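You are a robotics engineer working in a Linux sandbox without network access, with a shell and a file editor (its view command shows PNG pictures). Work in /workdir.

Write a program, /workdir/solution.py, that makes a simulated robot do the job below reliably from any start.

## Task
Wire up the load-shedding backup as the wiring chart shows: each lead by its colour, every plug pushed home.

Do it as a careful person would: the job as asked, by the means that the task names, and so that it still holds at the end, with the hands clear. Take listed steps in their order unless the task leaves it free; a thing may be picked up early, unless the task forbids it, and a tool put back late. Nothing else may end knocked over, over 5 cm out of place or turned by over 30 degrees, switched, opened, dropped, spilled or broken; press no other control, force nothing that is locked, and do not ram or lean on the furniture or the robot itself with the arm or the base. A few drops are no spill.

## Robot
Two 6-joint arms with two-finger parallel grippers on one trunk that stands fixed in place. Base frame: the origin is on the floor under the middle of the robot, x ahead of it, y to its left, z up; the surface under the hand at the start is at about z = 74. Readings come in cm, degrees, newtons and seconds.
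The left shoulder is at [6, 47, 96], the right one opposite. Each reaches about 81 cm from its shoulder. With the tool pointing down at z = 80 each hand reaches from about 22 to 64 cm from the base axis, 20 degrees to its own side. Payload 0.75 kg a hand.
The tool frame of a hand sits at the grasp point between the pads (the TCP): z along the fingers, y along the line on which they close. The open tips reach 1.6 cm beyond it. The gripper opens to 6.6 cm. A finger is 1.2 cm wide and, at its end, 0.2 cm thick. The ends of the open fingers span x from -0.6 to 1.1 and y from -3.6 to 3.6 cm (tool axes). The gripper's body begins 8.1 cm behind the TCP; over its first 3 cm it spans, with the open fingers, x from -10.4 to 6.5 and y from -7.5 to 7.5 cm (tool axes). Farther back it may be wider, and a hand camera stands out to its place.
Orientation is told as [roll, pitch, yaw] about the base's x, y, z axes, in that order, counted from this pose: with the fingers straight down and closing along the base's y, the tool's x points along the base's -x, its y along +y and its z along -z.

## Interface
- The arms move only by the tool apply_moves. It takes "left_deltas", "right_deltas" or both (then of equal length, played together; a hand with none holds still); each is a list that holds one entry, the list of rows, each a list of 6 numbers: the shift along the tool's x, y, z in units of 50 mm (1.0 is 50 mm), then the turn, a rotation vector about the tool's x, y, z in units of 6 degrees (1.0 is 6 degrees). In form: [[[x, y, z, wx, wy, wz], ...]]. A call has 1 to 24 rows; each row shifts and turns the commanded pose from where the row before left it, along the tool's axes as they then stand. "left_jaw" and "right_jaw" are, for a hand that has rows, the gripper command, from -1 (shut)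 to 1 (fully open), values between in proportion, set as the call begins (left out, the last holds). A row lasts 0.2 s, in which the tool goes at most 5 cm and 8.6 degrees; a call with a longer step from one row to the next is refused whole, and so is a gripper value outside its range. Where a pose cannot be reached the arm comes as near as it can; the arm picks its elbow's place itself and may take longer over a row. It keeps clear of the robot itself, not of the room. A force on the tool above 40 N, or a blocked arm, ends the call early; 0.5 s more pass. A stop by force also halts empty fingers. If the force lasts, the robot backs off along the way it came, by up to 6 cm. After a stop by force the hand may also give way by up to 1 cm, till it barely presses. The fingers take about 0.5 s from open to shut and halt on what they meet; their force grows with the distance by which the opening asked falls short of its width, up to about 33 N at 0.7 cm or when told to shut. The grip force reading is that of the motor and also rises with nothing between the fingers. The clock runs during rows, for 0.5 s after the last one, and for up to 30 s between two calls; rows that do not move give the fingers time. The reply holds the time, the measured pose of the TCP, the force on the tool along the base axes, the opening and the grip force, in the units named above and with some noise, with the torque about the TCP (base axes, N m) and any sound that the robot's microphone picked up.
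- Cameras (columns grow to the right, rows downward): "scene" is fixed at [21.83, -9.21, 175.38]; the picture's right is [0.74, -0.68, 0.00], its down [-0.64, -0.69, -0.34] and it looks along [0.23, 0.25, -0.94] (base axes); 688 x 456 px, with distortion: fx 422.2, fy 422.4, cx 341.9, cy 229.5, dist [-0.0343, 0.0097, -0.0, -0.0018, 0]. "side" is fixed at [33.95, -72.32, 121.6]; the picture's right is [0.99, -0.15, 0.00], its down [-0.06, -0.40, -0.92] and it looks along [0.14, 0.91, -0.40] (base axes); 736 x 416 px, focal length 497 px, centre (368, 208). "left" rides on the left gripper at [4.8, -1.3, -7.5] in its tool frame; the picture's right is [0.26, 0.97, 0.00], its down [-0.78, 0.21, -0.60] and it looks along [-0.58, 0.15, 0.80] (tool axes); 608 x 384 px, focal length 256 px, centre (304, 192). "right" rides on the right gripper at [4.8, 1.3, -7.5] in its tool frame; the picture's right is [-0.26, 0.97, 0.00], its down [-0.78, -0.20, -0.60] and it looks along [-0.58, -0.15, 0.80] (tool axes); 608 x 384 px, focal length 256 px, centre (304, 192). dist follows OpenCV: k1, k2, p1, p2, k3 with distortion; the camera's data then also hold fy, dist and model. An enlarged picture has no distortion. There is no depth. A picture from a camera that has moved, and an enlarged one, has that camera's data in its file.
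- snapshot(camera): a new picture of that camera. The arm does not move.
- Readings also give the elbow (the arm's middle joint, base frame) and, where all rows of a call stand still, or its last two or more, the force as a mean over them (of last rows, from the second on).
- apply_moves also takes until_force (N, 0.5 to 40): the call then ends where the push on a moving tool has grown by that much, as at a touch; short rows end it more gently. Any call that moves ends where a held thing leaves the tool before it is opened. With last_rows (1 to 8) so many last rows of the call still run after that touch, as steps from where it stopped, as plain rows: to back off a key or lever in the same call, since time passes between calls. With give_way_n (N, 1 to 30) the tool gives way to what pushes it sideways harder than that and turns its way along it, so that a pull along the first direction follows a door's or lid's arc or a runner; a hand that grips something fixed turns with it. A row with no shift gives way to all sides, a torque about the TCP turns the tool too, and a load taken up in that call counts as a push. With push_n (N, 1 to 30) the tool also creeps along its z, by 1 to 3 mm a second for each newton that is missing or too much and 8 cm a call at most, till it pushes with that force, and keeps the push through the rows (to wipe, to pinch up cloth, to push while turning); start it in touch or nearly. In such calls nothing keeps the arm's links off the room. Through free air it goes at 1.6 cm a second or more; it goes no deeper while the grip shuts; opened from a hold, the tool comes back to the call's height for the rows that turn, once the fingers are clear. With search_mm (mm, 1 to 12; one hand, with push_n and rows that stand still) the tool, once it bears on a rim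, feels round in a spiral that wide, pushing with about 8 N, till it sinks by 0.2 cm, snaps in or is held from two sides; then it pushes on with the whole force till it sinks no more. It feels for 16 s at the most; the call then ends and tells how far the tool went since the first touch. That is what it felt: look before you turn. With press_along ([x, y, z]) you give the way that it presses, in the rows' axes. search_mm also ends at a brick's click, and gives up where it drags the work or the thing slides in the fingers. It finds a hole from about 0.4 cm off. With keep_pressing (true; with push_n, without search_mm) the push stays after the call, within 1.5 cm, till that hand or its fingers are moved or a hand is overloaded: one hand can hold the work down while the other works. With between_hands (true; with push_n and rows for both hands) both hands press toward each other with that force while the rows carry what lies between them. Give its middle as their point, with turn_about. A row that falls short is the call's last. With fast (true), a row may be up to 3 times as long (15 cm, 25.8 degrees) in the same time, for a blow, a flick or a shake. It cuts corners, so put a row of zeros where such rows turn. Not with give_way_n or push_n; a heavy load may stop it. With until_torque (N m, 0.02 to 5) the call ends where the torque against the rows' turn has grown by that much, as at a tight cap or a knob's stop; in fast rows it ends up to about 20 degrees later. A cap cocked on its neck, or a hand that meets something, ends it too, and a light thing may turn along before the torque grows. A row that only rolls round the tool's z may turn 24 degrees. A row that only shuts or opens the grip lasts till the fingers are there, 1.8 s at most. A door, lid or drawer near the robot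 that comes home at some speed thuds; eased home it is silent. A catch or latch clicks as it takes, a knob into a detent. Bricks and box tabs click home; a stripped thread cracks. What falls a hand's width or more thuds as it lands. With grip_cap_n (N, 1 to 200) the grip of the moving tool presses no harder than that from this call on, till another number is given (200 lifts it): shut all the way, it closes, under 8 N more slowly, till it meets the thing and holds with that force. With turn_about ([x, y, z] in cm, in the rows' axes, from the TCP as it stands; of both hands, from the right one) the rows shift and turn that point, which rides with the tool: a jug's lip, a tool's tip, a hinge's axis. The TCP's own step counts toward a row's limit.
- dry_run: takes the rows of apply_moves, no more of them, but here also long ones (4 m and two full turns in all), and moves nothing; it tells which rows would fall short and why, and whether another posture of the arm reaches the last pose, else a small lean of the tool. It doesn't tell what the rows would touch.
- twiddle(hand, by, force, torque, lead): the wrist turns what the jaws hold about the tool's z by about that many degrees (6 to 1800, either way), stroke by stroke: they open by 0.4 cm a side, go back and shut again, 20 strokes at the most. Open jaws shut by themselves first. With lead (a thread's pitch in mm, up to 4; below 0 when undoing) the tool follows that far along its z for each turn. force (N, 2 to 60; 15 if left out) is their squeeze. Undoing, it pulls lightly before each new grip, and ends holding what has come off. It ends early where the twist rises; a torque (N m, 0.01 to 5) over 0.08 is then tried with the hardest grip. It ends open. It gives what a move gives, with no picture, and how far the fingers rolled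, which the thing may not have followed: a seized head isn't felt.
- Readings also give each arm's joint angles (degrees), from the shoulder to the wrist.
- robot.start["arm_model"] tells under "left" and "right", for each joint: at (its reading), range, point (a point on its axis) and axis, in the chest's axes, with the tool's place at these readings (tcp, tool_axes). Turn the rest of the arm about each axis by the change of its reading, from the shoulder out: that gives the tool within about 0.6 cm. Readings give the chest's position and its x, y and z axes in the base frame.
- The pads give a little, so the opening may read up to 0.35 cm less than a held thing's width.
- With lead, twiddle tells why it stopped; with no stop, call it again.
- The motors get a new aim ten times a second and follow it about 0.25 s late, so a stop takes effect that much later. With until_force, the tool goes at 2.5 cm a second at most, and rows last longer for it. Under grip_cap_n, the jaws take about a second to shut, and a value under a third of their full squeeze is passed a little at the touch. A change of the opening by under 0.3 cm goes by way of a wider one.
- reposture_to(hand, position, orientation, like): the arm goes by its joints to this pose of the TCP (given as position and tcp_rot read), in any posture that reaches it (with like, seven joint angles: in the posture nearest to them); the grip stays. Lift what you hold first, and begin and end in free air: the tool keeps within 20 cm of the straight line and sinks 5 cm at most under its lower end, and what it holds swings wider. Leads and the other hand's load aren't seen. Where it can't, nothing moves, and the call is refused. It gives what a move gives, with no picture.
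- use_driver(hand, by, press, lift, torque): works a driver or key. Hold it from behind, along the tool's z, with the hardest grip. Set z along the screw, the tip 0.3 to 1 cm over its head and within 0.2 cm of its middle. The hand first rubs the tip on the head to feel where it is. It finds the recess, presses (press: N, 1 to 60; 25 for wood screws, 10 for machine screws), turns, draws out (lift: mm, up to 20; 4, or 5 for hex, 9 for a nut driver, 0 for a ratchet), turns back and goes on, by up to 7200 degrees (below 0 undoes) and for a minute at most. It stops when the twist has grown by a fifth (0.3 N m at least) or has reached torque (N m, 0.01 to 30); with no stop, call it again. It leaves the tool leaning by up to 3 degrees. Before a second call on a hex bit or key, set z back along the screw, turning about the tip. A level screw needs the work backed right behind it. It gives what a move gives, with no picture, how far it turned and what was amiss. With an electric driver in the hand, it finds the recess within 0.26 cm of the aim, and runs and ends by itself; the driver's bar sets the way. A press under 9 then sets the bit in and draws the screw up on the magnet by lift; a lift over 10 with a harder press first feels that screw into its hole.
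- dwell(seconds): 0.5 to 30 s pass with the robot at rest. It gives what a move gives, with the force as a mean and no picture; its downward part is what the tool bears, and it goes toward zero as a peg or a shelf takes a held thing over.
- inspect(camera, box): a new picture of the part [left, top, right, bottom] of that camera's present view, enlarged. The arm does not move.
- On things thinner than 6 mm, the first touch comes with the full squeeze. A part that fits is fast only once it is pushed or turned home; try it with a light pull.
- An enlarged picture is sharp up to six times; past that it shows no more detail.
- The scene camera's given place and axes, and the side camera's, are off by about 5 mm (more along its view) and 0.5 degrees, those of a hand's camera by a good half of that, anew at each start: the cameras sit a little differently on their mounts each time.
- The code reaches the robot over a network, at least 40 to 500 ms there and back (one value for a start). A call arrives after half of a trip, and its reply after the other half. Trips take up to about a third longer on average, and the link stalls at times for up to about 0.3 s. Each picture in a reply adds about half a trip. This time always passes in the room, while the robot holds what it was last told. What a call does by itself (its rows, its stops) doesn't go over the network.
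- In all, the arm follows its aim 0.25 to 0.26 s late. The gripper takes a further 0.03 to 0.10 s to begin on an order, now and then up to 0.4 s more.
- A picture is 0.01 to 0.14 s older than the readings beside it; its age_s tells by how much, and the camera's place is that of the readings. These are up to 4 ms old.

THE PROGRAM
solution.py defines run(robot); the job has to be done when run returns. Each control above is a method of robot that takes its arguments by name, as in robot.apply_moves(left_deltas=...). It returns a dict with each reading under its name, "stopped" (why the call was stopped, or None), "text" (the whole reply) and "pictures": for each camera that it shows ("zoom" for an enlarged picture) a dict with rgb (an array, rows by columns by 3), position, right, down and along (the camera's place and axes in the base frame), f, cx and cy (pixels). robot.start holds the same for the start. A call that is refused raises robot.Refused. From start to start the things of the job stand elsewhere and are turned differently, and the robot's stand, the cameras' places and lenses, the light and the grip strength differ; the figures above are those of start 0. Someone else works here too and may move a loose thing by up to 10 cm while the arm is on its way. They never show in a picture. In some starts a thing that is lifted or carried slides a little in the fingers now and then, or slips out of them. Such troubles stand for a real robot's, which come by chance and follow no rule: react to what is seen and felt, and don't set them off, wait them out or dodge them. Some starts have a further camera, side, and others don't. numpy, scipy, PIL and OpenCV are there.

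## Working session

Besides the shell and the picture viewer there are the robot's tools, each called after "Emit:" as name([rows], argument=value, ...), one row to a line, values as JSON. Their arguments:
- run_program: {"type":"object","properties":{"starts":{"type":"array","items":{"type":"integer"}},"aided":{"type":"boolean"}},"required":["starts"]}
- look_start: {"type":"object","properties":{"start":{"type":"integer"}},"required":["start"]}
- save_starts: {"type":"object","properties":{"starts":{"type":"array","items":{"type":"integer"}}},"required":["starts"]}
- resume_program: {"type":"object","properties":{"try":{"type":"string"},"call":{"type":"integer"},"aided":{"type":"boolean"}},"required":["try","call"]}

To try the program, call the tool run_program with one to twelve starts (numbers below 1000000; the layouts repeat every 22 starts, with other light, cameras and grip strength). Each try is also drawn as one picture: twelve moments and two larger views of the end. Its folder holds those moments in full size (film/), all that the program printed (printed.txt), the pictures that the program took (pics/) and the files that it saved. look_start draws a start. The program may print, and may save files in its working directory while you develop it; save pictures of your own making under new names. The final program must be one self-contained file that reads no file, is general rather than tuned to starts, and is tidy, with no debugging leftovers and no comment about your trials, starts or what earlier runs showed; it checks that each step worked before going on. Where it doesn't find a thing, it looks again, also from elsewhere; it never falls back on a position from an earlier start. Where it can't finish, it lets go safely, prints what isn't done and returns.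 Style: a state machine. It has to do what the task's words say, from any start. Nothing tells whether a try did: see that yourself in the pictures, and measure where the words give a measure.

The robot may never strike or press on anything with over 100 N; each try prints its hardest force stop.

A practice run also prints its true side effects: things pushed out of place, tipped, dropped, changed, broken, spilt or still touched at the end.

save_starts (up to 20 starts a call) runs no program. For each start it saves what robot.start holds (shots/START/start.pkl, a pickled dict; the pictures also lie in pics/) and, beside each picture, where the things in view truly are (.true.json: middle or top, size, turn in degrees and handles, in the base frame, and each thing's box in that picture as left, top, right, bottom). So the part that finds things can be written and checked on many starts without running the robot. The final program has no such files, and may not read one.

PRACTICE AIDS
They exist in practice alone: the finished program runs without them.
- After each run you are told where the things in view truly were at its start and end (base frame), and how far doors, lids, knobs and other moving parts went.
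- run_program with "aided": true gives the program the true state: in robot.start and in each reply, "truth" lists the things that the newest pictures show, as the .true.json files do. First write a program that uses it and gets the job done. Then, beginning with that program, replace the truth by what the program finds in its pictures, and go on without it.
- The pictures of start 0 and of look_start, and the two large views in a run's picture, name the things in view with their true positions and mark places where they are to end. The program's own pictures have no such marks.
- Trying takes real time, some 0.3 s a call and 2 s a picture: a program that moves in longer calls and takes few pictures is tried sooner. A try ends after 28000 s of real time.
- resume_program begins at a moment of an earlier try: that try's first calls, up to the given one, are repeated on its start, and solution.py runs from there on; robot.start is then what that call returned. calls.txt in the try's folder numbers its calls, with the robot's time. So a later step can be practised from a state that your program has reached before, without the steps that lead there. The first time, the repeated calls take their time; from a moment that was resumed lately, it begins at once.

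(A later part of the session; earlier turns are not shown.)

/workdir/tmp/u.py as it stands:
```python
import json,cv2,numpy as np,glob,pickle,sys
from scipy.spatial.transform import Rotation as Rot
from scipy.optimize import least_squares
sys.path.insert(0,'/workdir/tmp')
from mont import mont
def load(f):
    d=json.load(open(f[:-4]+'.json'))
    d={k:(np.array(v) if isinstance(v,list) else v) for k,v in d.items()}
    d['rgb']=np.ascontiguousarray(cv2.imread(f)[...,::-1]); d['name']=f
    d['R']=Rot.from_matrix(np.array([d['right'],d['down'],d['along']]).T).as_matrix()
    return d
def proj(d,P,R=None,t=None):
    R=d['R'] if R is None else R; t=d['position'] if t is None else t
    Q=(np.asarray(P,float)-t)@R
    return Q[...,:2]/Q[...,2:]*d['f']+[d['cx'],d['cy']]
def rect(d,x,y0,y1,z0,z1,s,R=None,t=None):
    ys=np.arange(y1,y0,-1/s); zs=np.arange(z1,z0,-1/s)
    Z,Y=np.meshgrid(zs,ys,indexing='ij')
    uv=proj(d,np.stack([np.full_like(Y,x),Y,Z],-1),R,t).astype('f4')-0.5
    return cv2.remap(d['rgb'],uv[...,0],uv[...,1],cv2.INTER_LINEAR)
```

```bash
cd /workdir && cat src/g_job.py src/z_run.py
```

```text
# ---------------------------------------------------------------------------- the job

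TRAVEL_Z, CARRY_Z = 12.0, 7.5
PATIENCE = 14       # setbacks with one lead before it is left undone


def seat(socket):
    """The pose of a plug that is home in the socket."""
    return Pose(np.eye(3), [0, SOCKETS[socket][0], SOCKET_HEIGHT])


def shape_for(socket):
    return SHAPES[SOCKETS[socket][1]]


@dataclass
class Errand:
    """One trip of one plug: to its socket, or only to a better place on the table."""
    plug: Sighting
    socket: str
    by_cord: bool = False
    place: Pose = None      # where the plug is to be laid down, if not going to its socket
    arm: Arm = None
    pitch: float = 0.0
    cord: tuple = None      # a frame where the cord lies free, and how far behind the plug
    held: Pose = None       # the plug in the hand's frame
    pushes: int = 0

    @property
    def shape(self):
        return self.plug.shape

    @property
    def colour(self):
        return self.plug.colour

    def grasp(self, pitch, behind=5.5):
        """The hand's pose in the plug's frame. A plug that points back is taken from its front."""
        if not self.by_cord:
            return self.shape.grasp(pitch)
        about = euler(0, 0, 180 if abs(self.plug.pose.heading) > 100 else 0)
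        return Pose(about, [-behind, 0, 0]) @ self.shape.grasp(pitch, -0.5)

    def holds(self):
        """Whether the fingers stand as far apart as what they should hold is wide."""
        if self.by_cord:
            return 0.1 < self.arm.width < 0.7
        return abs(self.arm.width + 0.12 - self.shape.width) < 0.16

    def hand_for(self, gap):
        """The hand's pose that puts the held plug's nose so far in front of its socket."""
        return seat(self.socket).shifted(-(gap + self.shape.nose) * AHEAD) @ self.held.inverse()


class Job:
    """The state machine. Each state does one step, checks it and returns the next state."""

    def __init__(self, robot):
        self.robot = robot
        self.fronts = Fronts()
        self.arms = [Arm(robot, side) for side in ("left", "right")]
        self.active = None
        self.errand = None
        self.loose = {colour: [] for colour in WIRING}
        self.home = set()
        self.troubles = dict.fromkeys(WIRING, 0)
        self.failures_in_a_row = dict.fromkeys(WIRING, 0)
        self.checked = False

    # ---- what is known

    def empty_sockets(self, colour):
        return [socket for socket in WIRING[colour] if socket not in self.home]

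    def open_leads(self):
        return [colour for colour in WIRING if self.empty_sockets(colour) and self.troubles[colour] < PATIENCE]

    def missing(self):
        return [colour for colour in self.open_leads()
                if len(self.loose[colour]) < len(self.empty_sockets(colour))]

    def sight(self, scene, colour):
        """The loose plugs of a colour in a picture; they replace what was known of them."""
        view, sockets = scene.view, self.empty_sockets(colour)
        seated = [view.project(seat(socket)([-1.4, 0, 0])) for socket in WIRING[colour] if socket in self.home]
        seen = [plug for plug in scene.plugs(colour, sorted({SOCKETS[socket][1] for socket in sockets}))
                if all(np.linalg.norm(view.project(plug.middle) - pixel)
                       > 1.5 * view.f / np.linalg.norm(plug.middle - view.pose.p) for pixel in seated)]
        older = [old for old in self.loose[colour]
                 if all(np.linalg.norm(old.middle - new.middle) > 4.5 for new in seen)]
        self.loose[colour] = (seen + older)[:len(sockets)]
        return seen[:len(sockets)]

    def forget(self, plug):
        self.loose[plug.colour] = [other for other in self.loose[plug.colour] if other is not plug]

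    def take_bearings(self, arm, view):
        """Correct the arm's readings by the fronts in a picture; False if too little of them shows."""
        for reaches in ((0.8, 0.4, 0.2), (2.5, 1.0, 0.4, 0.2)):
            camera, spread, agreeing = self.fronts.fit(view, view.pose, *arm.expected_camera(), reaches)
            if agreeing >= 7:
                arm.correct(camera, spread)
                view.pose = camera
                return True
        return False

    # ---- plans

    def best_way(self, grasps, start, end, liked):
        """The arm and the pitch that bring a plug from one pose to another most easily, or None."""
        ways = [(min(room, arm.room(end @ grasp), 7), arm, pitch)
                for arm in self.arms for pitch, grasp in grasps.items()
                for room in [arm.room(start @ grasp)] if room > 2]
        ways = [way for way in ways if way[0] > 2]
        return max(ways, key=lambda way: way[0] - 0.12 * abs(way[2] - liked))[1:] if ways else None

    def way_home(self, start, socket):
        """The way into the socket. Over the phone's handset the hand must not stand too steeply."""
        pitches = range(-44, -19 if socket.startswith("PHONE") else -15, 4)
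        return self.best_way({pitch: shape_for(socket).grasp(pitch) for pitch in pitches}, start, seat(socket), -28)

    def way_to(self, place):
        errand = self.errand
        return self.best_way({pitch: errand.grasp(pitch) for pitch in range(0, -41, -8)}, errand.plug.level, place, -12)

    def first_usable(self, places):
        """The first place that the plug can be brought to, if possible one that leads on to its socket."""
        second_best = None
        for place in places:
            if self.way_to(place):
                if self.way_home(place, self.errand.socket):
                    return place
                second_best = second_best or place
        return second_best

    def pair_up(self, colour):
        """The next plug of a lead and its socket, chosen so that the lead is not crossed over itself."""
        plugs, sockets = sorted(self.loose[colour], key=lambda plug: -plug.middle[1]), self.empty_sockets(colour)
        if len(plugs) == 1:
            return plugs[0], sockets[0]
        if plugs[0].shape is not shape_for(sockets[0]) and plugs[1].shape is not shape_for(sockets[1]):
            plugs.reverse()
        spans = SOCKETS[sockets[0]][0] - plugs[1].middle[1], plugs[0].middle[1] - SOCKETS[sockets[1]][0]
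        first = int(abs(spans[1] - 22) < abs(spans[0] - 22))
        return plugs[first], sockets[first]

    def travel(self, colour):
        """How far along the row the lead's loose plugs have to go."""
        return abs(np.mean([plug.middle[1] for plug in self.loose[colour]])
                   - np.mean([SOCKETS[socket][0] for socket in self.empty_sockets(colour)]))

    def lead_rank(self, colour):
        """Begun leads come first, then those that will cover the fewest plugs with far to go."""
        left, right = (SOCKETS[socket][0] for socket in WIRING[colour])
        covered = sum(np.clip(min(left - plug.middle[1], plug.middle[1] - right) / 4 + 1, 0, 1)
                      * (5 + self.travel(other))
                      for other in self.open_leads() if other != colour for plug in self.loose[other])
        begun = len(self.loose[colour]) == 1 or (self.errand and self.errand.colour == colour)
        return self.troubles[colour] // 5, not begun, covered - self.travel(colour)

    # ---- moves that several states share

    def use(self, arm):
        """Make this the working arm, with the other one out of its way."""
        if self.active not in (None, arm):
            self.park(self.active)
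        self.active = arm

    def rise(self, arm, opening=None):
        """Up to travelling height, clear of the devices."""
        here = arm.pose
        if here.p[2] < TRAVEL_Z - 2:
            lifted = drawn_back(here, 0, np.clip(6.0 - here.p[2], 0, None)).shifted(2 * UP)
            arm.go(lifted, arm.upright([min(lifted.p[0], -7), lifted.p[1], TRAVEL_Z]), opening=opening)
        arm.unwind()

    def park(self, arm):
        self.rise(arm)
        arm.go(tool_at([31, 36 * arm.outward, TABLE_Z + 24] + arm.offset, -8))

    def view_from(self, arm, pose, at=None, zoom=1.0):
        """Bring the open hand to a pose high over the table and take a picture."""
        self.use(arm)
        self.rise(arm)
        arm.go(pose, opening=6.6)
        view = arm.look(at, zoom)
        self.take_bearings(arm, view)
        return view

    def look_over(self, y, x=-19.0, z=22.0, pitch=-14):
        """A wide picture of the table about this y, which brings the loose plugs up to date."""
        arm = max(self.arms, key=lambda arm: (y - arm.offset[1]) * arm.outward)
        point = [max(x, 30 + arm.offset[0]), y, z]
        scene = Scene(self.view_from(arm, tool_at(point, pitch, -14 * arm.outward)))
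        arm.table_tint = scene.table
        return scene

    def gap_at(self, arm, socket):
        """How far the socket's plug stands off its front: infinite if it has none, None if unclear."""
        shape, home = shape_for(socket), seat(socket)
        scene = Scene(arm.look(home(shape.middle), 4), arm.table_tint)
        if self.fronts.shows_hole(scene.view, socket):
            return np.inf
        outline = Outline(scene.view, shape, scene.others(COLOUR_OF[socket], "white"))
        pose, support = outline.best_fit(home, spread_of([0.4, 0.07, 0.07], [3, 2, 2]),
                                         np.outer([-0.5, -1.0], np.eye(6)[0]))
        return -pose.p[0] if support > 0.7 else None

    def watch_pose(self, y):
        """The hand's pose from which the fronts about this y and the plugs in them are seen."""
        return tool_at([-7, y, 13], -28)

    # ---- the states

    def find_row(self):
        """Each arm learns where its camera sits on the hand and where the row of devices is."""
        for arm in self.arms:
            arm.go(tool_at([-24, 34 * arm.outward, 24], 0), opening=6.6)
        for arm in self.arms:
            eyes = []
            for y in (34, 29, 39, 24, 44):
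                arm.go(tool_at([-24, y * arm.outward, 24], 0))
                view = arm.look(arm.pose([TIP_BACK, 0, TIP_REACH]), 2.2)
                eye = camera_on_hand(view, arm.mount, arm.width)
                if eye and any(np.linalg.norm(eye.p - other.p) < 0.1 for other in eyes):
                    arm.eye = eye
                    break
                eyes += [eye] if eye else []
            else:
                raise GiveUp(f"the {arm.side} camera does not show the fingertips")
        for arm in self.arms:
            self.use(arm)
            for x, y, pitch in ((-21, 20, -45), (-27, 14, -48), (-18, 28, -40), (-27, 30, -55)):
                arm.go(tool_at([x, y * arm.outward, 18], pitch))
                view = arm.look()
                view.pose, _, agreeing = self.fronts.search(view)
                if agreeing >= 25 and self.take_bearings(arm, view):
                    break
            else:
                raise GiveUp(f"the {arm.side} camera does not show the row of devices")
        return self.survey

    def survey(self):
        """Look over the table, place by place, till every loose plug has been seen."""
        near = self.errand.plug.middle[1] if self.errand else -40
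        for ys, x, z, pitch in (((-33, -11, 11, 33), -19, 22, -14), ((-26, -8, 8, 26), -19, 22, 2),
                                ((-38, -20, -3, 3, 20, 38), -14, 18, -26)):
            for y in sorted(np.add(ys, self.active.offset[1]), key=lambda y: abs(y - near)):
                if not self.missing():
                    return self.choose
                scene = self.look_over(y, x, z, pitch)
                for colour in self.open_leads():
                    self.sight(scene, colour)
        for colour in self.missing():
            self.troubles[colour] += 5
            print(f"A {colour} plug is nowhere to be seen.")
        return self.choose

    def choose(self):
        """Decide what comes next."""
        if any("pop" in arm.sounds for arm in self.arms) or not (self.open_leads() or self.checked):
            return self.check
        if not self.open_leads():
            return self.finish
        if self.missing():
            return self.survey
        colour = min(self.open_leads(), key=self.lead_rank)
        self.errand = Errand(*self.pair_up(colour), by_cord=self.failures_in_a_row[colour] % 3 == 2)
        return self.plan

    def plan(self):
        """Take the plug straight to its socket if one hand can, else find it a better place."""
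        errand = self.errand
        way = None if errand.by_cord else self.way_home(errand.plug.level, errand.socket)
        if not way:
            return self.stage
        errand.arm, errand.pitch = way
        return self.locate

    def stage(self):
        """Find a clear spot on the table from which the plug can go on."""
        errand = self.errand
        middle, nearest = errand.plug.middle, 36 + self.active.offset[0]
        headings = (-90, 90) if abs(errand.plug.pose.heading) > 100 and errand.by_cord else (0, -25, 25)
        rough = grid(np.arange(-9, nearest, -4), np.arange(-42, 43, 3), headings[:2])
        rough = rough[np.argsort(np.linalg.norm(rough[:, :2] - middle[:2], axis=1))]
        aim = self.first_usable(errand.shape.lying(spot, spot[2]) for spot in rough)
        if aim is None:
            if errand.by_cord:
                raise Setback(f"no hand reaches the {errand.colour} plug")
            errand.by_cord = True
            return self.stage
        scene = self.look_over(aim.p[1], aim.p[0] - 9)
        places = [errand.shape.lying(spot, spot[2])
                  for spot in grid(np.arange(-6.5, nearest, -1.5), aim.p[1] + np.arange(-14, 15), headings)]
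        clear = scene.clearance(np.array([place(grid([0.5, -1.4, -3.5], [0], [0])) for place in places])).min(1)
        worth = np.minimum(clear, 3.5) - [0.06 * np.linalg.norm(place.p - aim.p) + 0.004 * abs(place.heading)
                                          for place in places]
        errand.place = self.first_usable(places[k] for k in np.argsort(-worth)[:150]) or aim
        errand.arm, errand.pitch = self.way_to(errand.place)
        return self.locate

    def locate(self):
        """Look at the plug along the line on which the fingers will come down."""
        errand = self.errand
        arm, old = errand.arm, errand.plug
        heading = heading_of(old.level @ errand.grasp(errand.pitch))
        pose = arm.facing(old.middle, 22, min(errand.pitch + 25, 4), heading, 25)
        scene = Scene(self.view_from(arm, pose, old.middle, 1.4))
        self.forget(old)
        seen = self.sight(scene, old.colour)
        if not seen:
            raise Setback(f"the {old.colour} plug is not where it was seen")
        errand.plug = plug = min(seen, key=lambda plug: np.linalg.norm(plug.middle - old.middle))
        if np.linalg.norm((plug.middle - old.middle)[:2]) > 3 or abs(wrap(plug.pose.heading - old.pose.heading)) > 20:
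            self.troubles[old.colour] += 0.3
            return self.choose
        if plug.shape is not shape_for(errand.socket):
            self.troubles[old.colour] += 0.3
            errand.socket = next(other for other in WIRING[old.colour] if other != errand.socket)
            errand.place = None
            return self.plan
        if errand.by_cord:
            errand.cord = scene.free_cord(plug)
            return self.pick_cord
        if scene.entangled(plug):
            errand.by_cord = True
            return self.stage
        return self.pick

    def pick(self):
        """Slide the fingers down beside the plug, looking once more on the way, and shut them."""
        errand = self.errand
        arm, shape, lying, grasp = errand.arm, errand.shape, errand.plug.level, errand.grasp(errand.pitch)
        arm.go(drawn_back(lying @ grasp, 0, 5.0), opening=shape.width + CLEARANCE)
        arm.go(drawn_back(lying @ grasp, 0, 3.6), pace=0.5)
        arm.glide(drawn_back(lying @ grasp, 0, 1.9))
        scene = Scene(arm.look(lying(shape.middle), 2.5), arm.table_tint)
        outline = Outline(scene.view, shape, arm.near_finger(scene.view) | scene.others(errand.colour, "white"))
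        seen, support = outline.best_fit(lying, spread_of([0.5, 0.5, 0.25], [3, 3, 8]),
                                         np.vstack([np.eye(6)[:2], -np.eye(6)[:2]]) * 0.5)
        if support < 0.6:
            raise Setback(f"the {errand.colour} plug no longer lies where it was seen")
        R = euler(0, 0, seen.heading)
        lying = Pose(R, seen(shape.middle) - R @ shape.middle)
        arm.glide(drawn_back(lying @ grasp, 0, 0.7))
        arm.glide(lying @ grasp)
        arm.shut()
        errand.held = Pose(grasp.inverse().R, (arm.pose.inverse() @ lying).p * [1, 0, 1])
        return self.carry

    def pick_cord(self):
        """Pinch the cord behind the plug, with the fingertips on the table."""
        errand = self.errand
        arm, (spot, behind) = errand.arm, errand.cord
        grasp = errand.grasp(errand.pitch, behind)
        hand = Pose(spot.R, [*spot([behind, 0, 0])[:2], errand.shape.height / 2]) @ grasp
        arm.go(drawn_back(hand, 0, 5.0), opening=1.8)
        arm.go(drawn_back(hand, 0, 3.6), pace=0.5)
        for distance in (1.9, 0.7, -0.2):
            arm.glide(drawn_back(hand, 0, distance))
        arm.shut(10)
        errand.held = grasp.inverse()
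        return self.carry

    def carry(self):
        """Draw the plug out, lift it and bring it over the other leads to its socket or its new place."""
        errand = self.errand
        arm, here = errand.arm, errand.arm.pose
        if not errand.holds():
            raise Setback(f"the fingers shut to {arm.width} cm, not on the {errand.colour} lead")
        self.forget(errand.plug)
        height = CARRY_Z + (np.linalg.norm(errand.held.p) if errand.by_cord else 0)
        if errand.place:
            heading = heading_of(errand.place @ errand.held.inverse())
            over = [arm.upright([*errand.place(errand.shape.middle)[:2], height], heading)]
        else:
            over = [arm.upright([-8.5, 0.9 * seat(errand.socket).p[1], height])]
        out = drawn_back(here, 0 if errand.by_cord else 2.2, 0).shifted(0.6 * UP)
        up = drawn_back(out, 0, 3.5)
        arm.go(here.shifted(0.6 * UP), out, up,
               arm.upright([min(up.p[0], -8), up.p[1], height], heading_of(here)), *over,
               pace=1.0 if errand.by_cord else 2.0)
        if not errand.holds():
            raise Setback(f"the {errand.colour} plug slipped out of the fingers")
        return self.put_down if errand.place else self.align

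    def put_down(self):
        """Lay the held plug on the table and let go."""
        errand = self.errand
        arm, goal = errand.arm, errand.place @ errand.held.inverse()
        trailing = [goal.shifted(4 * UP + 2 * errand.place.R[:, 0])] if errand.by_cord else []
        arm.go(*trailing, goal.shifted(1.8 * UP), pace=1.0)
        arm.glide(goal.shifted(0.2 * UP))
        arm.let_go()
        errand.held = None
        errand.plug = Sighting(errand.colour, errand.shape, errand.place)
        self.loose[errand.colour].insert(0, errand.plug)
        self.troubles[errand.colour] += 0.5
        self.failures_in_a_row[errand.colour] += errand.by_cord and self.failures_in_a_row[errand.colour] % 3 == 2
        self.rise(arm)
        return self.choose

    def measure_hold(self):
        """Find how the plug sits in the fingers; returns how far its nose is past the socket's mouth."""
        errand = self.errand
        arm, shape = errand.arm, errand.shape
        scene = Scene(arm.look((arm.pose @ errand.held)(shape.middle), 3), arm.table_tint)
        expected = arm.pose @ errand.held
        outline = Outline(scene.view, shape, arm.near_finger(scene.view) | scene.others(errand.colour, "white"))
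        slides = np.diag([0.5, 0, 0.35, 0, 0.25, 0])[[0, 2, 4]]
        pose, support = outline.best_fit(expected, spread_of([0.3, 0.04, 0.2], [0.7, 6, 0.7], expected.R), [*slides, *-slides])
        if not errand.holds():
            raise Setback(f"the {errand.colour} plug is no longer between the fingers")
        if support < 0.65:
            pose = expected
        errand.held = arm.pose.inverse() @ pose
        hand = errand.hand_for(-shape.nose)
        if hand([TIP_FRONT, 0, TIP_REACH])[0] > -0.15 or not 0.2 < hand.R[0, 2] < 0.8 or arm.spare(hand) < 0:
            raise Setback(f"the {errand.colour} plug has slid in the fingers")
        return pose([shape.nose, 0, 0])[0]

    def align(self):
        """Take bearings from above the socket, then bring the nose up to the hole in a few legs."""
        errand = self.errand
        arm = errand.arm
        y = seat(errand.socket).p[1]
        for x, share, z in ((-6.0, 0.9, 11.0), (-8.0, 0.78, 13.0)):
            poses = [tool_at([x, share * y, z], pitch) for pitch in (-34, -30, -26, -22, -40)]
            arm.go(max(poses, key=lambda pose: min(arm.spare(pose), 4)), pace=2.0)
            if self.take_bearings(arm, arm.look()):
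                break
        else:
            raise Setback(f"the front of {errand.socket} is not seen")
        arm.go(errand.hand_for(4.4).shifted(3.0 * UP), errand.hand_for(4.6), errand.hand_for(3.6), pace=1.5)
        self.measure_hold()
        arm.glide(errand.hand_for(2.4))
        arm.glide(errand.hand_for(1.3))
        self.take_bearings(arm, arm.look())
        self.measure_hold()
        arm.glide(errand.hand_for(0.6))
        arm.glide(errand.hand_for(0.2))
        return self.push

    def push(self):
        """Push the plug in till it snaps home."""
        errand = self.errand
        arm = errand.arm
        errand.pushes += 1
        if arm.press(20, 4 + 2 * errand.pushes):
            return self.release
        if self.measure_hold() > 0.25 and (arm.press(30, 2) or self.measure_hold() > errand.shape.nose - 0.1):
            return self.release
        arm.go(arm.pose.shifted(-2.5 * AHEAD), errand.hand_for(3.5).shifted(2 * UP), pace=0.8)
        if errand.pushes == 3:
            raise Setback(f"the {errand.colour} plug does not go into {errand.socket}")
        return self.align

    def release(self):
        """Let go, draw back and see that the plug stays home."""
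        errand = self.errand
        arm = errand.arm
        arm.let_go()
        errand.held = None
        self.home.add(errand.socket)
        arm.go(drawn_back(arm.pose, 0, 3.5), pace=1.2)
        self.view_from(arm, self.watch_pose(seat(errand.socket).p[1]))
        return self.judge(arm, errand.socket) or self.choose

    def judge(self, arm, socket):
        """Note whether the socket's plug is home; returns the state that mends it if it is only loose."""
        colour, gap = COLOUR_OF[socket], self.gap_at(arm, socket)
        if gap is None:
            self.view_from(arm, self.watch_pose(0.85 * seat(socket).p[1] + 2 * arm.outward))
            gap = self.gap_at(arm, socket)
        if gap is None or gap < 0.25:
            self.failures_in_a_row[colour] = 0
            return None
        print(f"The {colour} plug is not home in {socket}.")
        self.home.discard(socket)
        self.troubles[colour] += 1
        self.checked = False
        if gap == np.inf or self.troubles[colour] >= PATIENCE:
            return None
        self.errand = Errand(Sighting(colour, shape_for(socket), seat(socket).shifted(-gap * AHEAD)), socket)
        return self.regrip

    def regrip(self):
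        """Take hold again of a plug that hangs in its socket."""
        errand = self.errand
        way = self.way_home(errand.plug.pose, errand.socket)
        if not way:
            raise Setback(f"no hand reaches {errand.socket}")
        errand.arm, errand.pitch = arm, pitch = way
        hand = errand.plug.pose @ errand.grasp(pitch)
        self.view_from(arm, self.watch_pose(hand.p[1]))
        arm.go(drawn_back(hand, 0, 5.0), opening=errand.shape.width + CLEARANCE)
        arm.go(drawn_back(hand, 0, 3.6), pace=0.5)
        for distance in (1.9, 0.7, 0):
            arm.glide(drawn_back(hand, 0, distance))
        arm.shut()
        errand.held = errand.grasp(pitch).inverse()
        if not errand.holds():
            raise Setback(f"the fingers shut to {arm.width} cm, not on the {errand.colour} plug")
        return self.push

    def check(self):
        """Look along the row at every plug that should be home."""
        for name, device in DEVICES.items():
            sockets = [socket for socket in SOCKETS if socket in self.home and socket.startswith(name)]
            if sockets:
                arm = max(self.arms, key=lambda arm: (device.y - arm.offset[1]) * arm.outward)
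                self.view_from(arm, self.watch_pose(device.y))
            for socket in sockets:
                mend = self.judge(arm, socket)
                if mend:
                    return mend
        for arm in self.arms:
            arm.sounds.clear()
        self.checked = not self.open_leads()
        return self.choose

    def recover(self):
        """After a setback: lay down what the hand holds, rise and choose afresh."""
        errand, arm = self.errand, self.active
        arm.aim = arm.read
        if errand:
            self.troubles[errand.colour] += 1
            self.failures_in_a_row[errand.colour] += 1
        if errand and errand.held:
            here, errand.held = arm.pose, None
            if here.p[2] > 3 and arm.width > 0.12:
                back = here.shifted([min(-10 - here.p[0], 0), 0, 0])
                arm.go(back, pace=1.0)
                down = arm.upright([*back.p[:2], TIP_REACH + 1.2], heading_of(back))
                arm.go(down, pace=1.0)
                self.forget(errand.plug)
            arm.let_go()
        self.rise(arm)
        return self.choose

    def finish(self):
        """Hands clear of everything."""
        self.park(self.active)
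        return None

    def work(self):
        state = self.find_row
        for _ in range(600):
            try:
                state = state()
            except Setback as setback:
                print(f"Setback: {setback}.")
                state = self.recover
            if state is None:
                break
        for colour in WIRING:
            for socket in self.empty_sockets(colour):
                print(f"Not done: the {colour} lead is not plugged into {socket}.")


def run(robot):
    Job(robot).work()
```

```bash
cd /workdir && cat exp/hooks.py exp/dbg.py exp/short.py tmp/S.py tmp/sum.py; ls runs | tail -12
```

```text
import numpy as np, cv2, pickle, os, functools, traceback, time
from scipy.spatial.transform import Rotation
STATES='find_row survey choose plan stage locate pick pick_cord carry put_down align push release regrip check recover finish'.split()
def run(G,robot,tmax=800,**kw):
    fh=open('trace.txt','w')
    def print(*a): fh.write(' '.join(map(str,a))+'\n'); fh.flush()
    G['print']=print
    np.set_printoptions(suppress=True,precision=2,linewidth=200)
    Job,Arm,Outline,Fronts,Scene=G['Job'],G['Arm'],G['Outline'],G['Fronts'],G['Scene']
    os.makedirs('dbg',exist_ok=True); st={'n':0,'state':'','calls':0,'panel':0,'sup':0}; LOG=[]
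    f2=lambda a:'['+' '.join('%.2f'%v for v in a)+']'
    f1=lambda a:'['+' '.join('%.1f'%v for v in a)+']'
    ang=lambda P:Rotation.from_matrix(P.R).as_euler('xyz',degrees=True)
    def wrap(cls,name):
        def deco(g):
            f=getattr(cls,name); setattr(cls,name,functools.wraps(f)(lambda *a,**k:g(f,*a,**k)))
        return deco
    for name in [n for n in STATES if hasattr(Job,n)]:
        def g(f,self,name=name):
            st['state']=name; e=self.errand; t=max(a.reply['time_s'] for a in self.arms)
            if t>tmax and name=='choose': print('TMAX'); return self.finish
            if name=='locate': print(f'== {e.plug.colour} -> {e.socket} at',f1(e.plug.middle[:2]),'h %.0f'%e.plug.pose.heading,'t',t,'call',st['calls'],'CORD' if e.by_cord else '')
            elif name in('pick','pick_cord'): print(' '+name,e.arm.side,e.pitch,'at',f1(e.plug.middle),'h %.0f sc %.2f'%(e.plug.pose.heading,e.plug.score),'SHIFT to '+f1(e.place.p[:2])+' h %.0f'%e.place.heading if e.place else '','pic',st['n'])
            elif name=='carry' and (e.by_cord or not e.holds()): print('   width',e.arm.width)
            elif name not in('choose','align','carry','push','release','plan','put_down'): print('--',name,'t',t,'pic',st['n'])
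            return f(self)
        wrap(Job,name)(g)
    def save(v): cv2.imwrite(f'dbg/{v.n:03d}.jpg',v.im,[cv2.IMWRITE_JPEG_QUALITY,85])
    @wrap(Arm,'look')
    def _(f,self,*a,**k):
        v=f(self,*a,**k); st['n']+=1; v.n=st['n']; v.im=np.ascontiguousarray(v.rgb[...,::-1]).copy()
        cv2.putText(v.im,f"{v.n} {st['state']} {self.side}",(3,378),0,.5,(255,0,255)); save(v); j=st['job']; e=j.errand
        LOG.append(dict(n=v.n,call=st['calls'],state=st['state'],side=self.side,rgb=cv2.imencode('.png',v.rgb)[1],f=v.f,c=v.centre,R=v.pose.R,p=v.pose.p,tR=self.pose.R,tp=self.pose.p,w=self.width,q=self.angles,fits=[],tint=self.table_tint,rR=v.read.R,rp=v.read.p,err=self.errors.copy(),off=self.offset.copy(),home=set(j.home),socket=e and e.socket,colour=e and e.colour))
        return v
    @wrap(Job,'take_bearings')
    def _(f,self,arm,v,*a,**k):
        p0=arm.pose; r=f(self,arm,v,*a,**k); LOG[v.n-1].update(R2=v.pose.R,p2=v.pose.p,agree=st['panel'])
        if st['state']=='align': print('   bear n%d'%st['panel'],f2(arm.pose.p-p0.p),'pic',v.n)
        return r
    @wrap(Outline,'fit')
    def _(f,self,pose,prior,spread,*a,**k):
        P,s=f(self,pose,prior,spread,*a,**k); v=self.view
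        LOG[v.n-1]['fits'].append((self.shape.kind,pose.R,pose.p,P.R,P.p,s,v.pose.R,v.pose.p))
        if s>.45 or st['state'] not in('survey','locate'):
            for part in (self.shape.body,self.shape.boot): cv2.polylines(v.im,[(self._hull(part,P)[1]*16).round().astype(np.int32)],True,(255,0,255),1,cv2.LINE_AA,4)
            cv2.putText(v.im,'%.2f'%s,tuple((v.project(P.p)+[15,0]).astype(int).tolist()),0,.45,(255,255,0)); save(v)
        st['sup']=s; st['fit']=P
        return P,s
    @wrap(Outline,'best_fit')
    def _(f,self,*a,**k):
        r=f(self,*a,**k); st['sup']=r[1]
        if st['state']=='pick': d=a[0].inverse()@r[0]; print('   close s%.2f'%r[1],f2(d(self.shape.middle)-self.shape.middle),f1(ang(d)),'pic',st['n'])
        return r
    @wrap(Scene,'free_cord')
    def _(f,self,plug,*a,**k):
        r=f(self,plug,*a,**k); v=self.view
        cv2.polylines(v.im,[v.project(r[0](np.array([[-1,-1,0],[1,-1,0],[1,1,0],[-1,1,0]])*[.6,.9,0])).round().astype(np.int32)],True,(0,255,255),1); save(v)
        print('   cord at',f1(r[0].p[:2]),'h %.0f behind %.1f'%(r[0].heading,r[1])); return r
    @wrap(Scene,'entangled')
    def _(f,self,plug,*a,**k):
        r=f(self,plug,*a,**k)
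        if r: print('   ENTANGLED',r,'pic',st['n'])
        return r
    @wrap(Fronts,'fit')
    def _(f,self,*a,**k):
        r=f(self,*a,**k); st['panel']=r[2]; return r
    @wrap(Job,'measure_hold')
    def _(f,self,*a,**k):
        e=self.errand
        try: return f(self,*a,**k)
        finally:
            d=e.shape.grasp(e.pitch)@e.held; P=e.arm.pose@e.held
            print('   hold s%.2f'%st['sup'],f2(d.p),'pitch %.0f'%ang(d)[1],'nose',f2(P([e.shape.nose,0,0])-G['seat'](e.socket).p),f1(ang(P)),'pic',st['n'])
    @wrap(Job,'gap_at')
    def _(f,self,arm,socket,*a,**k):
        r=f(self,arm,socket,*a,**k); LOG[-1]['socket']=socket; print('   gap',socket,r if r is None else '%.2f'%r,'n%d s%.2f'%(st['panel'],st['sup']),'pic',st['n']); return r
    @wrap(Arm,'press')
    def _(f,self,*a,**k):
        e=st['job'].errand; e0=self.pose.p-e.hand_for(0).p if e.held else self.pose.p; p0=self.pose.p; t0=self.reply['time_s']; r=f(self,*a,**k)
        print('   press',a,'from',f2(e0),'went',f2(self.pose.p-p0),'SNAP' if r else 'no','%.0fs'%(self.reply['time_s']-t0),'q45',self.angles[4:6],'' if r else (self.reply['stopped'] or '')[:120],[l for l in self.reply['text'].split('\n') if 'heard' in l and l.strip()!='heard: snap'] or ''); return r
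    @wrap(Arm,'_send')
    def _(f,self,aims,*a,**k):
        n=len(self.sounds); r=f(self,aims,*a,**k); st['calls']+=(len(aims)+23)//24
        if self.sounds[n:] and 'push_n' not in k: print('   !!',st['state'],self.sounds[n:],'call',st['calls'])
        return r
    @wrap(Arm,'_follow')
    def _(f,self,aims,*a,**k):
        bad=True
        try:
            r=f(self,aims,*a,**k); m=aims[-1].minus(self.read); bad=np.linalg.norm(m[:3])>2.5 or np.linalg.norm(m[3:])>.14; return r
        finally:
            if bad: print('   miss',st['state'],f2(aims[-1].minus(self.read)),'at',f1(self.pose.p),'rows',len(aims),'call',st['calls'],'q',self.angles,'|',' '.join(l for l in self.reply['text'].split('\n') if not l.startswith(('left','right','chest','time_s')))[:300])
    @wrap(Arm,'_picture')
    def _(f,self,*a,**k):
        st['calls']+=1; return f(self,*a,**k)
    st['job']=j=Job(robot); t0=time.process_time()
    try: j.work()
    except Exception: print(traceback.format_exc()[-1200:])
    finally: print('END t',max(a.reply['time_s'] for a in j.arms),'pics',st['n'],'cpu %.0f'%(time.process_time()-t0),'home',len(j.home)); pickle.dump(LOG,open('log.pkl','wb'))

# ---- development only
import sys as _sys
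_sys.path.insert(0,'/workdir/exp')
import hooks as _h
def run(robot):
    _h.run(globals(),robot)

# ---- development only
import sys as _sys
_sys.path.insert(0,'/workdir/exp')
import hooks as _h
def run(robot):
    _h.run(globals(),robot,tmax=170)
import sys,time,glob,pickle
sys.path.insert(0,'/workdir/tmp')
from u import mont,load,least_squares
exec(compile(''.join(open(f).read() for f in sorted(glob.glob('/workdir/src/[a-z]_*.py'))),'all','exec'))
np.set_printoptions(suppress=True,linewidth=200,precision=2,floatmode='fixed',sign=' ')
KIND={(1.2,1.2):'barrel',(1.7,1.0):'usb-a',(1.5,1.3):'network',(1.4,0.9):'usb-c'}
def draw(view,shape,pose,txt='',im=None,col=(255,0,255)):
    im=np.ascontiguousarray(view.rgb[...,::-1]) if im is None else im
    O=Outline(view,shape,0)
    for part in (shape.body,shape.boot):
        cv2.polylines(im,[(O._hull(part,pose)[1]*16).round().astype(np.int32)],True,col,1,cv2.LINE_AA,4)
    w,h={'network':(1.17,.8),'usb-a':(1.2,.45),'usb-c':(.84,.26),'barrel':(.55,.55)}[shape.kind]
    q=view.project(pose(np.array([[shape.nose,a*w/2,b*h/2] for a,b in((-1,-1),(-1,1),(1,1),(1,-1))])))
    cv2.polylines(im,[(q*16).round().astype(np.int32)],True,(255,255,0),1,cv2.LINE_AA,4)
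    cv2.putText(im,txt,(3,14),0,0.5,(255,0,255),1)
    return im
def logview(e,corrected=True):
    v=View.__new__(View); v.rgb=cv2.imdecode(e['rgb'],1); v.f=e['f']; v.centre=e['c']
    v.pose=v.read=Pose(e['R2'],e['p2']) if corrected and 'R2' in e else Pose(e['R'],e['p']); return v
def maskim(sc):
    im=np.zeros_like(sc.view.rgb); im[sc.dark]=50
    for c,v in dict(white=(255,255,255),blue=(255,80,0),red=(0,0,255),yellow=(0,255,255),green=(0,200,0)).items(): im[sc.masks[c]>0]=v
    return im
def getlog(d): return pickle.load(open(glob.glob(f'/workdir/runs/{d}/log.pkl')[0],'rb'))
import sys,glob,re,collections
W=int(sys.argv[2]) if len(sys.argv)>2 else 130; N=int(sys.argv[3]) if len(sys.argv)>3 else 7
for f in sorted(glob.glob(f'/workdir/runs/{sys.argv[1]}_start*/trace.txt'),key=lambda f:int(re.search(r'start(\d+)',f)[1])):
    L=open(f).read().split('\n'); n=lambda k:sum(k in l for l in L)
    print('#',f.split('/')[-2],L[-2],'| snaps',n('SNAP'),'shifts',sum('SHIFT' in l and 'pick_cord' not in l for l in L),'cords',n(' pick_cord'),'surveys',n('-- survey'),'setb',n('Setback'))
    ctx=''; k=0
    for l in L:
        if l.startswith('=='): ctx=l[3:].split(' at')[0]+' t'+l.split(' t ')[1].split()[0]
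        if any(k in l for k in('Setback','!!','miss','not home','nowhere','Trace','Error','TMAX',' None ')) or ('press' in l and 'SNAP' not in l):
            k+=1
            if k<=N: print('   ',ctx,'|',l.strip().replace('Setback: ','')[:W])
020_start5
020_start6
021_start6
022_start6
023_start0
023_start1
023_start12
023_start18
023_start2
023_start3
023_start4
023_start6
```

```bash
cd /workdir && python3 tmp/sum.py 023 150 9; ls runs/023_start6 runs/023_start6/film | head -40; cat tmp/mont.py
```

```text
# 023_start0 END t 805.3 pics 127 cpu 38 home 8 | snaps 9 shifts 1 cords 4 surveys 4 setb 2
    yellow -> FIBRE LAN t199.9 | miss carry [0.44 -0.39 2.55 -0.04 -0.03 0.00] at [-8.9 -2.3 4.9] rows 16 call 134 q [45.3 63.4  0.  37.  -8.9 77.2 48.6] |
    white -> BATTERY USB t674.4 | the white plug is not where it was seen.
    white -> BATTERY USB t689.2 | the white plug is not where it was seen.
    white -> BATTERY USB t698.8 | !! carry ['pop'] call 404
    white -> BATTERY USB t698.8 | The white plug is not home in LAMP USB.
    white -> LAMP USB t773.5 | TMAX
# 023_start1 END t 713.0 pics 134 cpu 34 home 10 | snaps 10 shifts 1 cords 6 surveys 3 setb 1
    blue -> FIBRE 9 V t174.6 | miss align [0.39 0.98 2.62 0.03 -0.03 0.00] at [-6.4 1.7 8.4] rows 6 call 121 q [ 51.7  39.9   0.   81.8 -39.   43.6  75.1] |
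    red -> BATTERY 12 V t391.8 | !! locate ['thud'] call 249
    red -> BATTERY 12 V t391.8 | the red plug is not where it was seen.
    red -> BATTERY 12 V t402.2 | miss pick_cord [-0.60 0.65 -2.42 0.02 0.03 0.00] at [-13.7 14.3 1.7] rows 6 call 264 q [ 54.5  62.    0.   46.3  -8.3  77.7 133.6] |
    red -> BATTERY 12 V t402.2 | miss pick_cord [-0.68 0.61 -2.35 0.02 0.03 0.00] at [-13.6 14.3 1.7] rows 4 call 265 q [ 54.3  62.1   0.   46.3  -8.2  77.6 133.5] |
# 023_start2 END t 529.4 pics 113 cpu 25 home 10 | snaps 10 shifts 1 cords 0 surveys 1 setb 1
    blue -> BATTERY 9 V t96.4 | the fingers shut to 0.87 cm, not on the blue lead.
    blue -> BATTERY 9 V t96.4 | miss recover [0.75 -0.57 2.37 -0.02 -0.04 -0.01] at [-11.9 31.9 9.6] rows 14 call 78 q [ 25.8  21.8   0.  105.2  -3.9  55.4  25.4] |
# 023_start3 END t 599.6 pics 123 cpu 29 home 10 | snaps 10 shifts 2 cords 2 surveys 1 setb 0
# 023_start4 END t 820.0 pics 137 cpu 34 home 10 | snaps 10 shifts 1 cords 5 surveys 3 setb 3
    red -> ROUTER 12 V t133.1 | miss pick [1.83 0.25 -3.35 -0.01 0.01 -0.02] at [-15.3 8.4 3.3] rows 9 call 97 q [ 69.3  70.5   0.   31.7 -37.   70.1  79.7] |
    red -> ROUTER 12 V t133.1 | miss pick [1.80 0.31 -3.13 -0.01 0.01 -0.02] at [-15.3 8.3 3.0] rows 4 call 98 q [ 69.3  70.5   0.   32.1 -37.   69.9  79.8] |
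    red -> ROUTER 12 V t133.1 | the fingers shut to 0.0 cm, not on the red lead.
    red -> ROUTER 12 V t133.1 | miss recover [0.05 0.45 2.77 0.03 -0.01 -0.00] at [-17.0 8.0 9.2] rows 4 call 100 q [ 68.3  66.2   0.   26.4 -27.1  81.5  68.3] |
    red -> ROUTER 12 V t187.0 | miss pick [0.09 -0.38 -2.49 -0.03 0.00 0.01] at [-14.3 5.2 7.5] rows 3 call 124 q [ 66.3  65.6   0.   32.  -32.1  79.4  86.7] |
    blue -> FIBRE 9 V t298.1 | the blue plug is not where it was seen.
    yellow -> FIBRE LAN t615.0 | the yellow plug has slid in the fingers.
    yellow -> FIBRE LAN t615.0 | miss recover [0.23 0.38 2.71 0.03 -0.03 -0.01] at [-10.1 -3.5 9.3] rows 4 call 383 q [49.6 58.4  0.  38.3 -4.3 86.9 47.3] |
    yellow -> ROUTER WAN t658.9 | miss pick_cord [-0.60 -0.80 -2.33 -0.04 0.04 0.01] at [-18.0 -24.7 9.0] rows 4 call 396 q [ 40.9  16.5   0.  116.5 -15.7  45.1  93.7] |
# 023_start6 END t 812.9 pics 139 cpu 37 home 10 | snaps 10 shifts 3 cords 1 surveys 2 setb 3
    white -> LAMP USB t155.3 | press (20, 6) from [-0.28 0.05 -0.04] went [0.41 -0.45 0.34] no 18s q45 [-10.4  31.1]
    white -> LAMP USB t155.3 | miss push [-1.81 1.13 -1.88 0.01 0.07 0.02] at [-4.0 36.4 9.1] rows 7 call 115 q [ 10.5  18.7   0.  120.2 -23.2  11.9  27.1] |
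    red -> BATTERY 12 V t594.5 | the red plug is not where it was seen.
    red -> BATTERY 12 V t615.4 | miss pick [-0.67 0.32 -3.51 -0.01 0.02 -0.01] at [-2.3 -14.8 3.2] rows 8 call 358 q [38.5 55.3  0.  56.  -1.2 62.  32.1] | stops so far: 2, the hardes
    red -> BATTERY 12 V t615.4 | the right arm was stopped in row 6 (right hand): the force on the tool passed its limit at 43 N (the readings are from after the stop); the commanded 
    red -> BATTERY 12 V t663.0 | the fingers shut to 0.0 cm, not on the red lead.
    red -> BATTERY 12 V t663.0 | miss recover [0.47 -0.61 3.06 -0.04 -0.02 0.00] at [-12.0 -5.4 8.9] rows 6 call 386 q [ 57.5  60.9   0.   35.2 -15.6  80.5  58.7] | stops so far: 2, t
    red -> BATTERY 12 V t724.7 | miss locate [-0.25 0.17 -2.79 0.04 0.02 -0.00] at [-14.7 1.1 16.0] rows 12 call 407 q [51.9 38.8  0.  62.3 -3.7 77.  51.8] | stops so far: 2, the hard
    red -> BATTERY 12 V t732.8 | gap BATTERY USB None n31 s0.66 pic 126
# 023_start12 END t 804.0 pics 139 cpu 36 home 10 | snaps 11 shifts 1 cords 3 surveys 3 setb 0
    blue -> FIBRE 9 V t63.8 | press (20, 6) from [-0.12 0.01 0.02] went [1.66 -0.34 2.40] no 10s q45 [-9.8 72.7]
    blue -> FIBRE 9 V t63.8 | press (30, 2) from [1.55 -0.34 2.46] went [0.12 0.18 0.01] no 5s q45 [-8.7 72.9]
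    blue -> FIBRE 9 V t63.8 | miss release [-0.47 -1.18 3.49 -0.03 -0.02 -0.01] at [-0.8 4.4 7.6] rows 3 call 67 q [45.3 64.   0.  31.6 -9.4 71.  49.8] |
    blue -> FIBRE 9 V t63.8 | The blue plug is not home in FIBRE 9 V.
    red -> ROUTER 12 V t559.5 | !! carry ['pop'] call 334
    red -> ROUTER 12 V t559.5 | The yellow plug is not home in FIBRE LAN.
    red -> BATTERY 12 V t754.9 | TMAX
# 023_start18 END t 586.1 pics 121 cpu 29 home 10 | snaps 10 shifts 2 cords 1 surveys 2 setb 1
    yellow -> ROUTER WAN t359.3 | the yellow plug is not where it was seen.
runs/023_start6:
calls.txt
dbg
film
film.png
log.pkl
pics
printed.txt
solution.py
trace.txt

runs/023_start6/film:
00_0s.png
01_24s.png
02_63s.png
03_93s.png
04_136s.png
05_176s.png
06_266s.png
07_330s.png
08_462s.png
09_577s.png
10_749s.png
11_813s.png
import sys,cv2,numpy as np
def mont(ims,cols,out,scale=1):
    h=max(i.shape[0] for i in ims); w=max(i.shape[1] for i in ims)
    rows=(len(ims)+cols-1)//cols
    M=np.zeros((rows*h,cols*w,3),np.uint8)
    for k,i in enumerate(ims):
        M[(k//cols)*h:(k//cols)*h+i.shape[0],(k%cols)*w:(k%cols)*w+i.shape[1]]=i
    if scale!=1: M=cv2.resize(M,None,fx=scale,fy=scale,interpolation=cv2.INTER_AREA if scale<1 else cv2.INTER_CUBIC)
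    cv2.imwrite(out,M)
if __name__=='__main__':
    out=sys.argv[1]; cols=int(sys.argv[2]); sc=float(sys.argv[3])
    ims=[]
    for f in sys.argv[4:]:
        i=cv2.imread(f); cv2.putText(i,f[-34:],(3,14),0,0.45,(255,0,255),1); ims.append(i)
    mont(ims,cols,out,sc)
```

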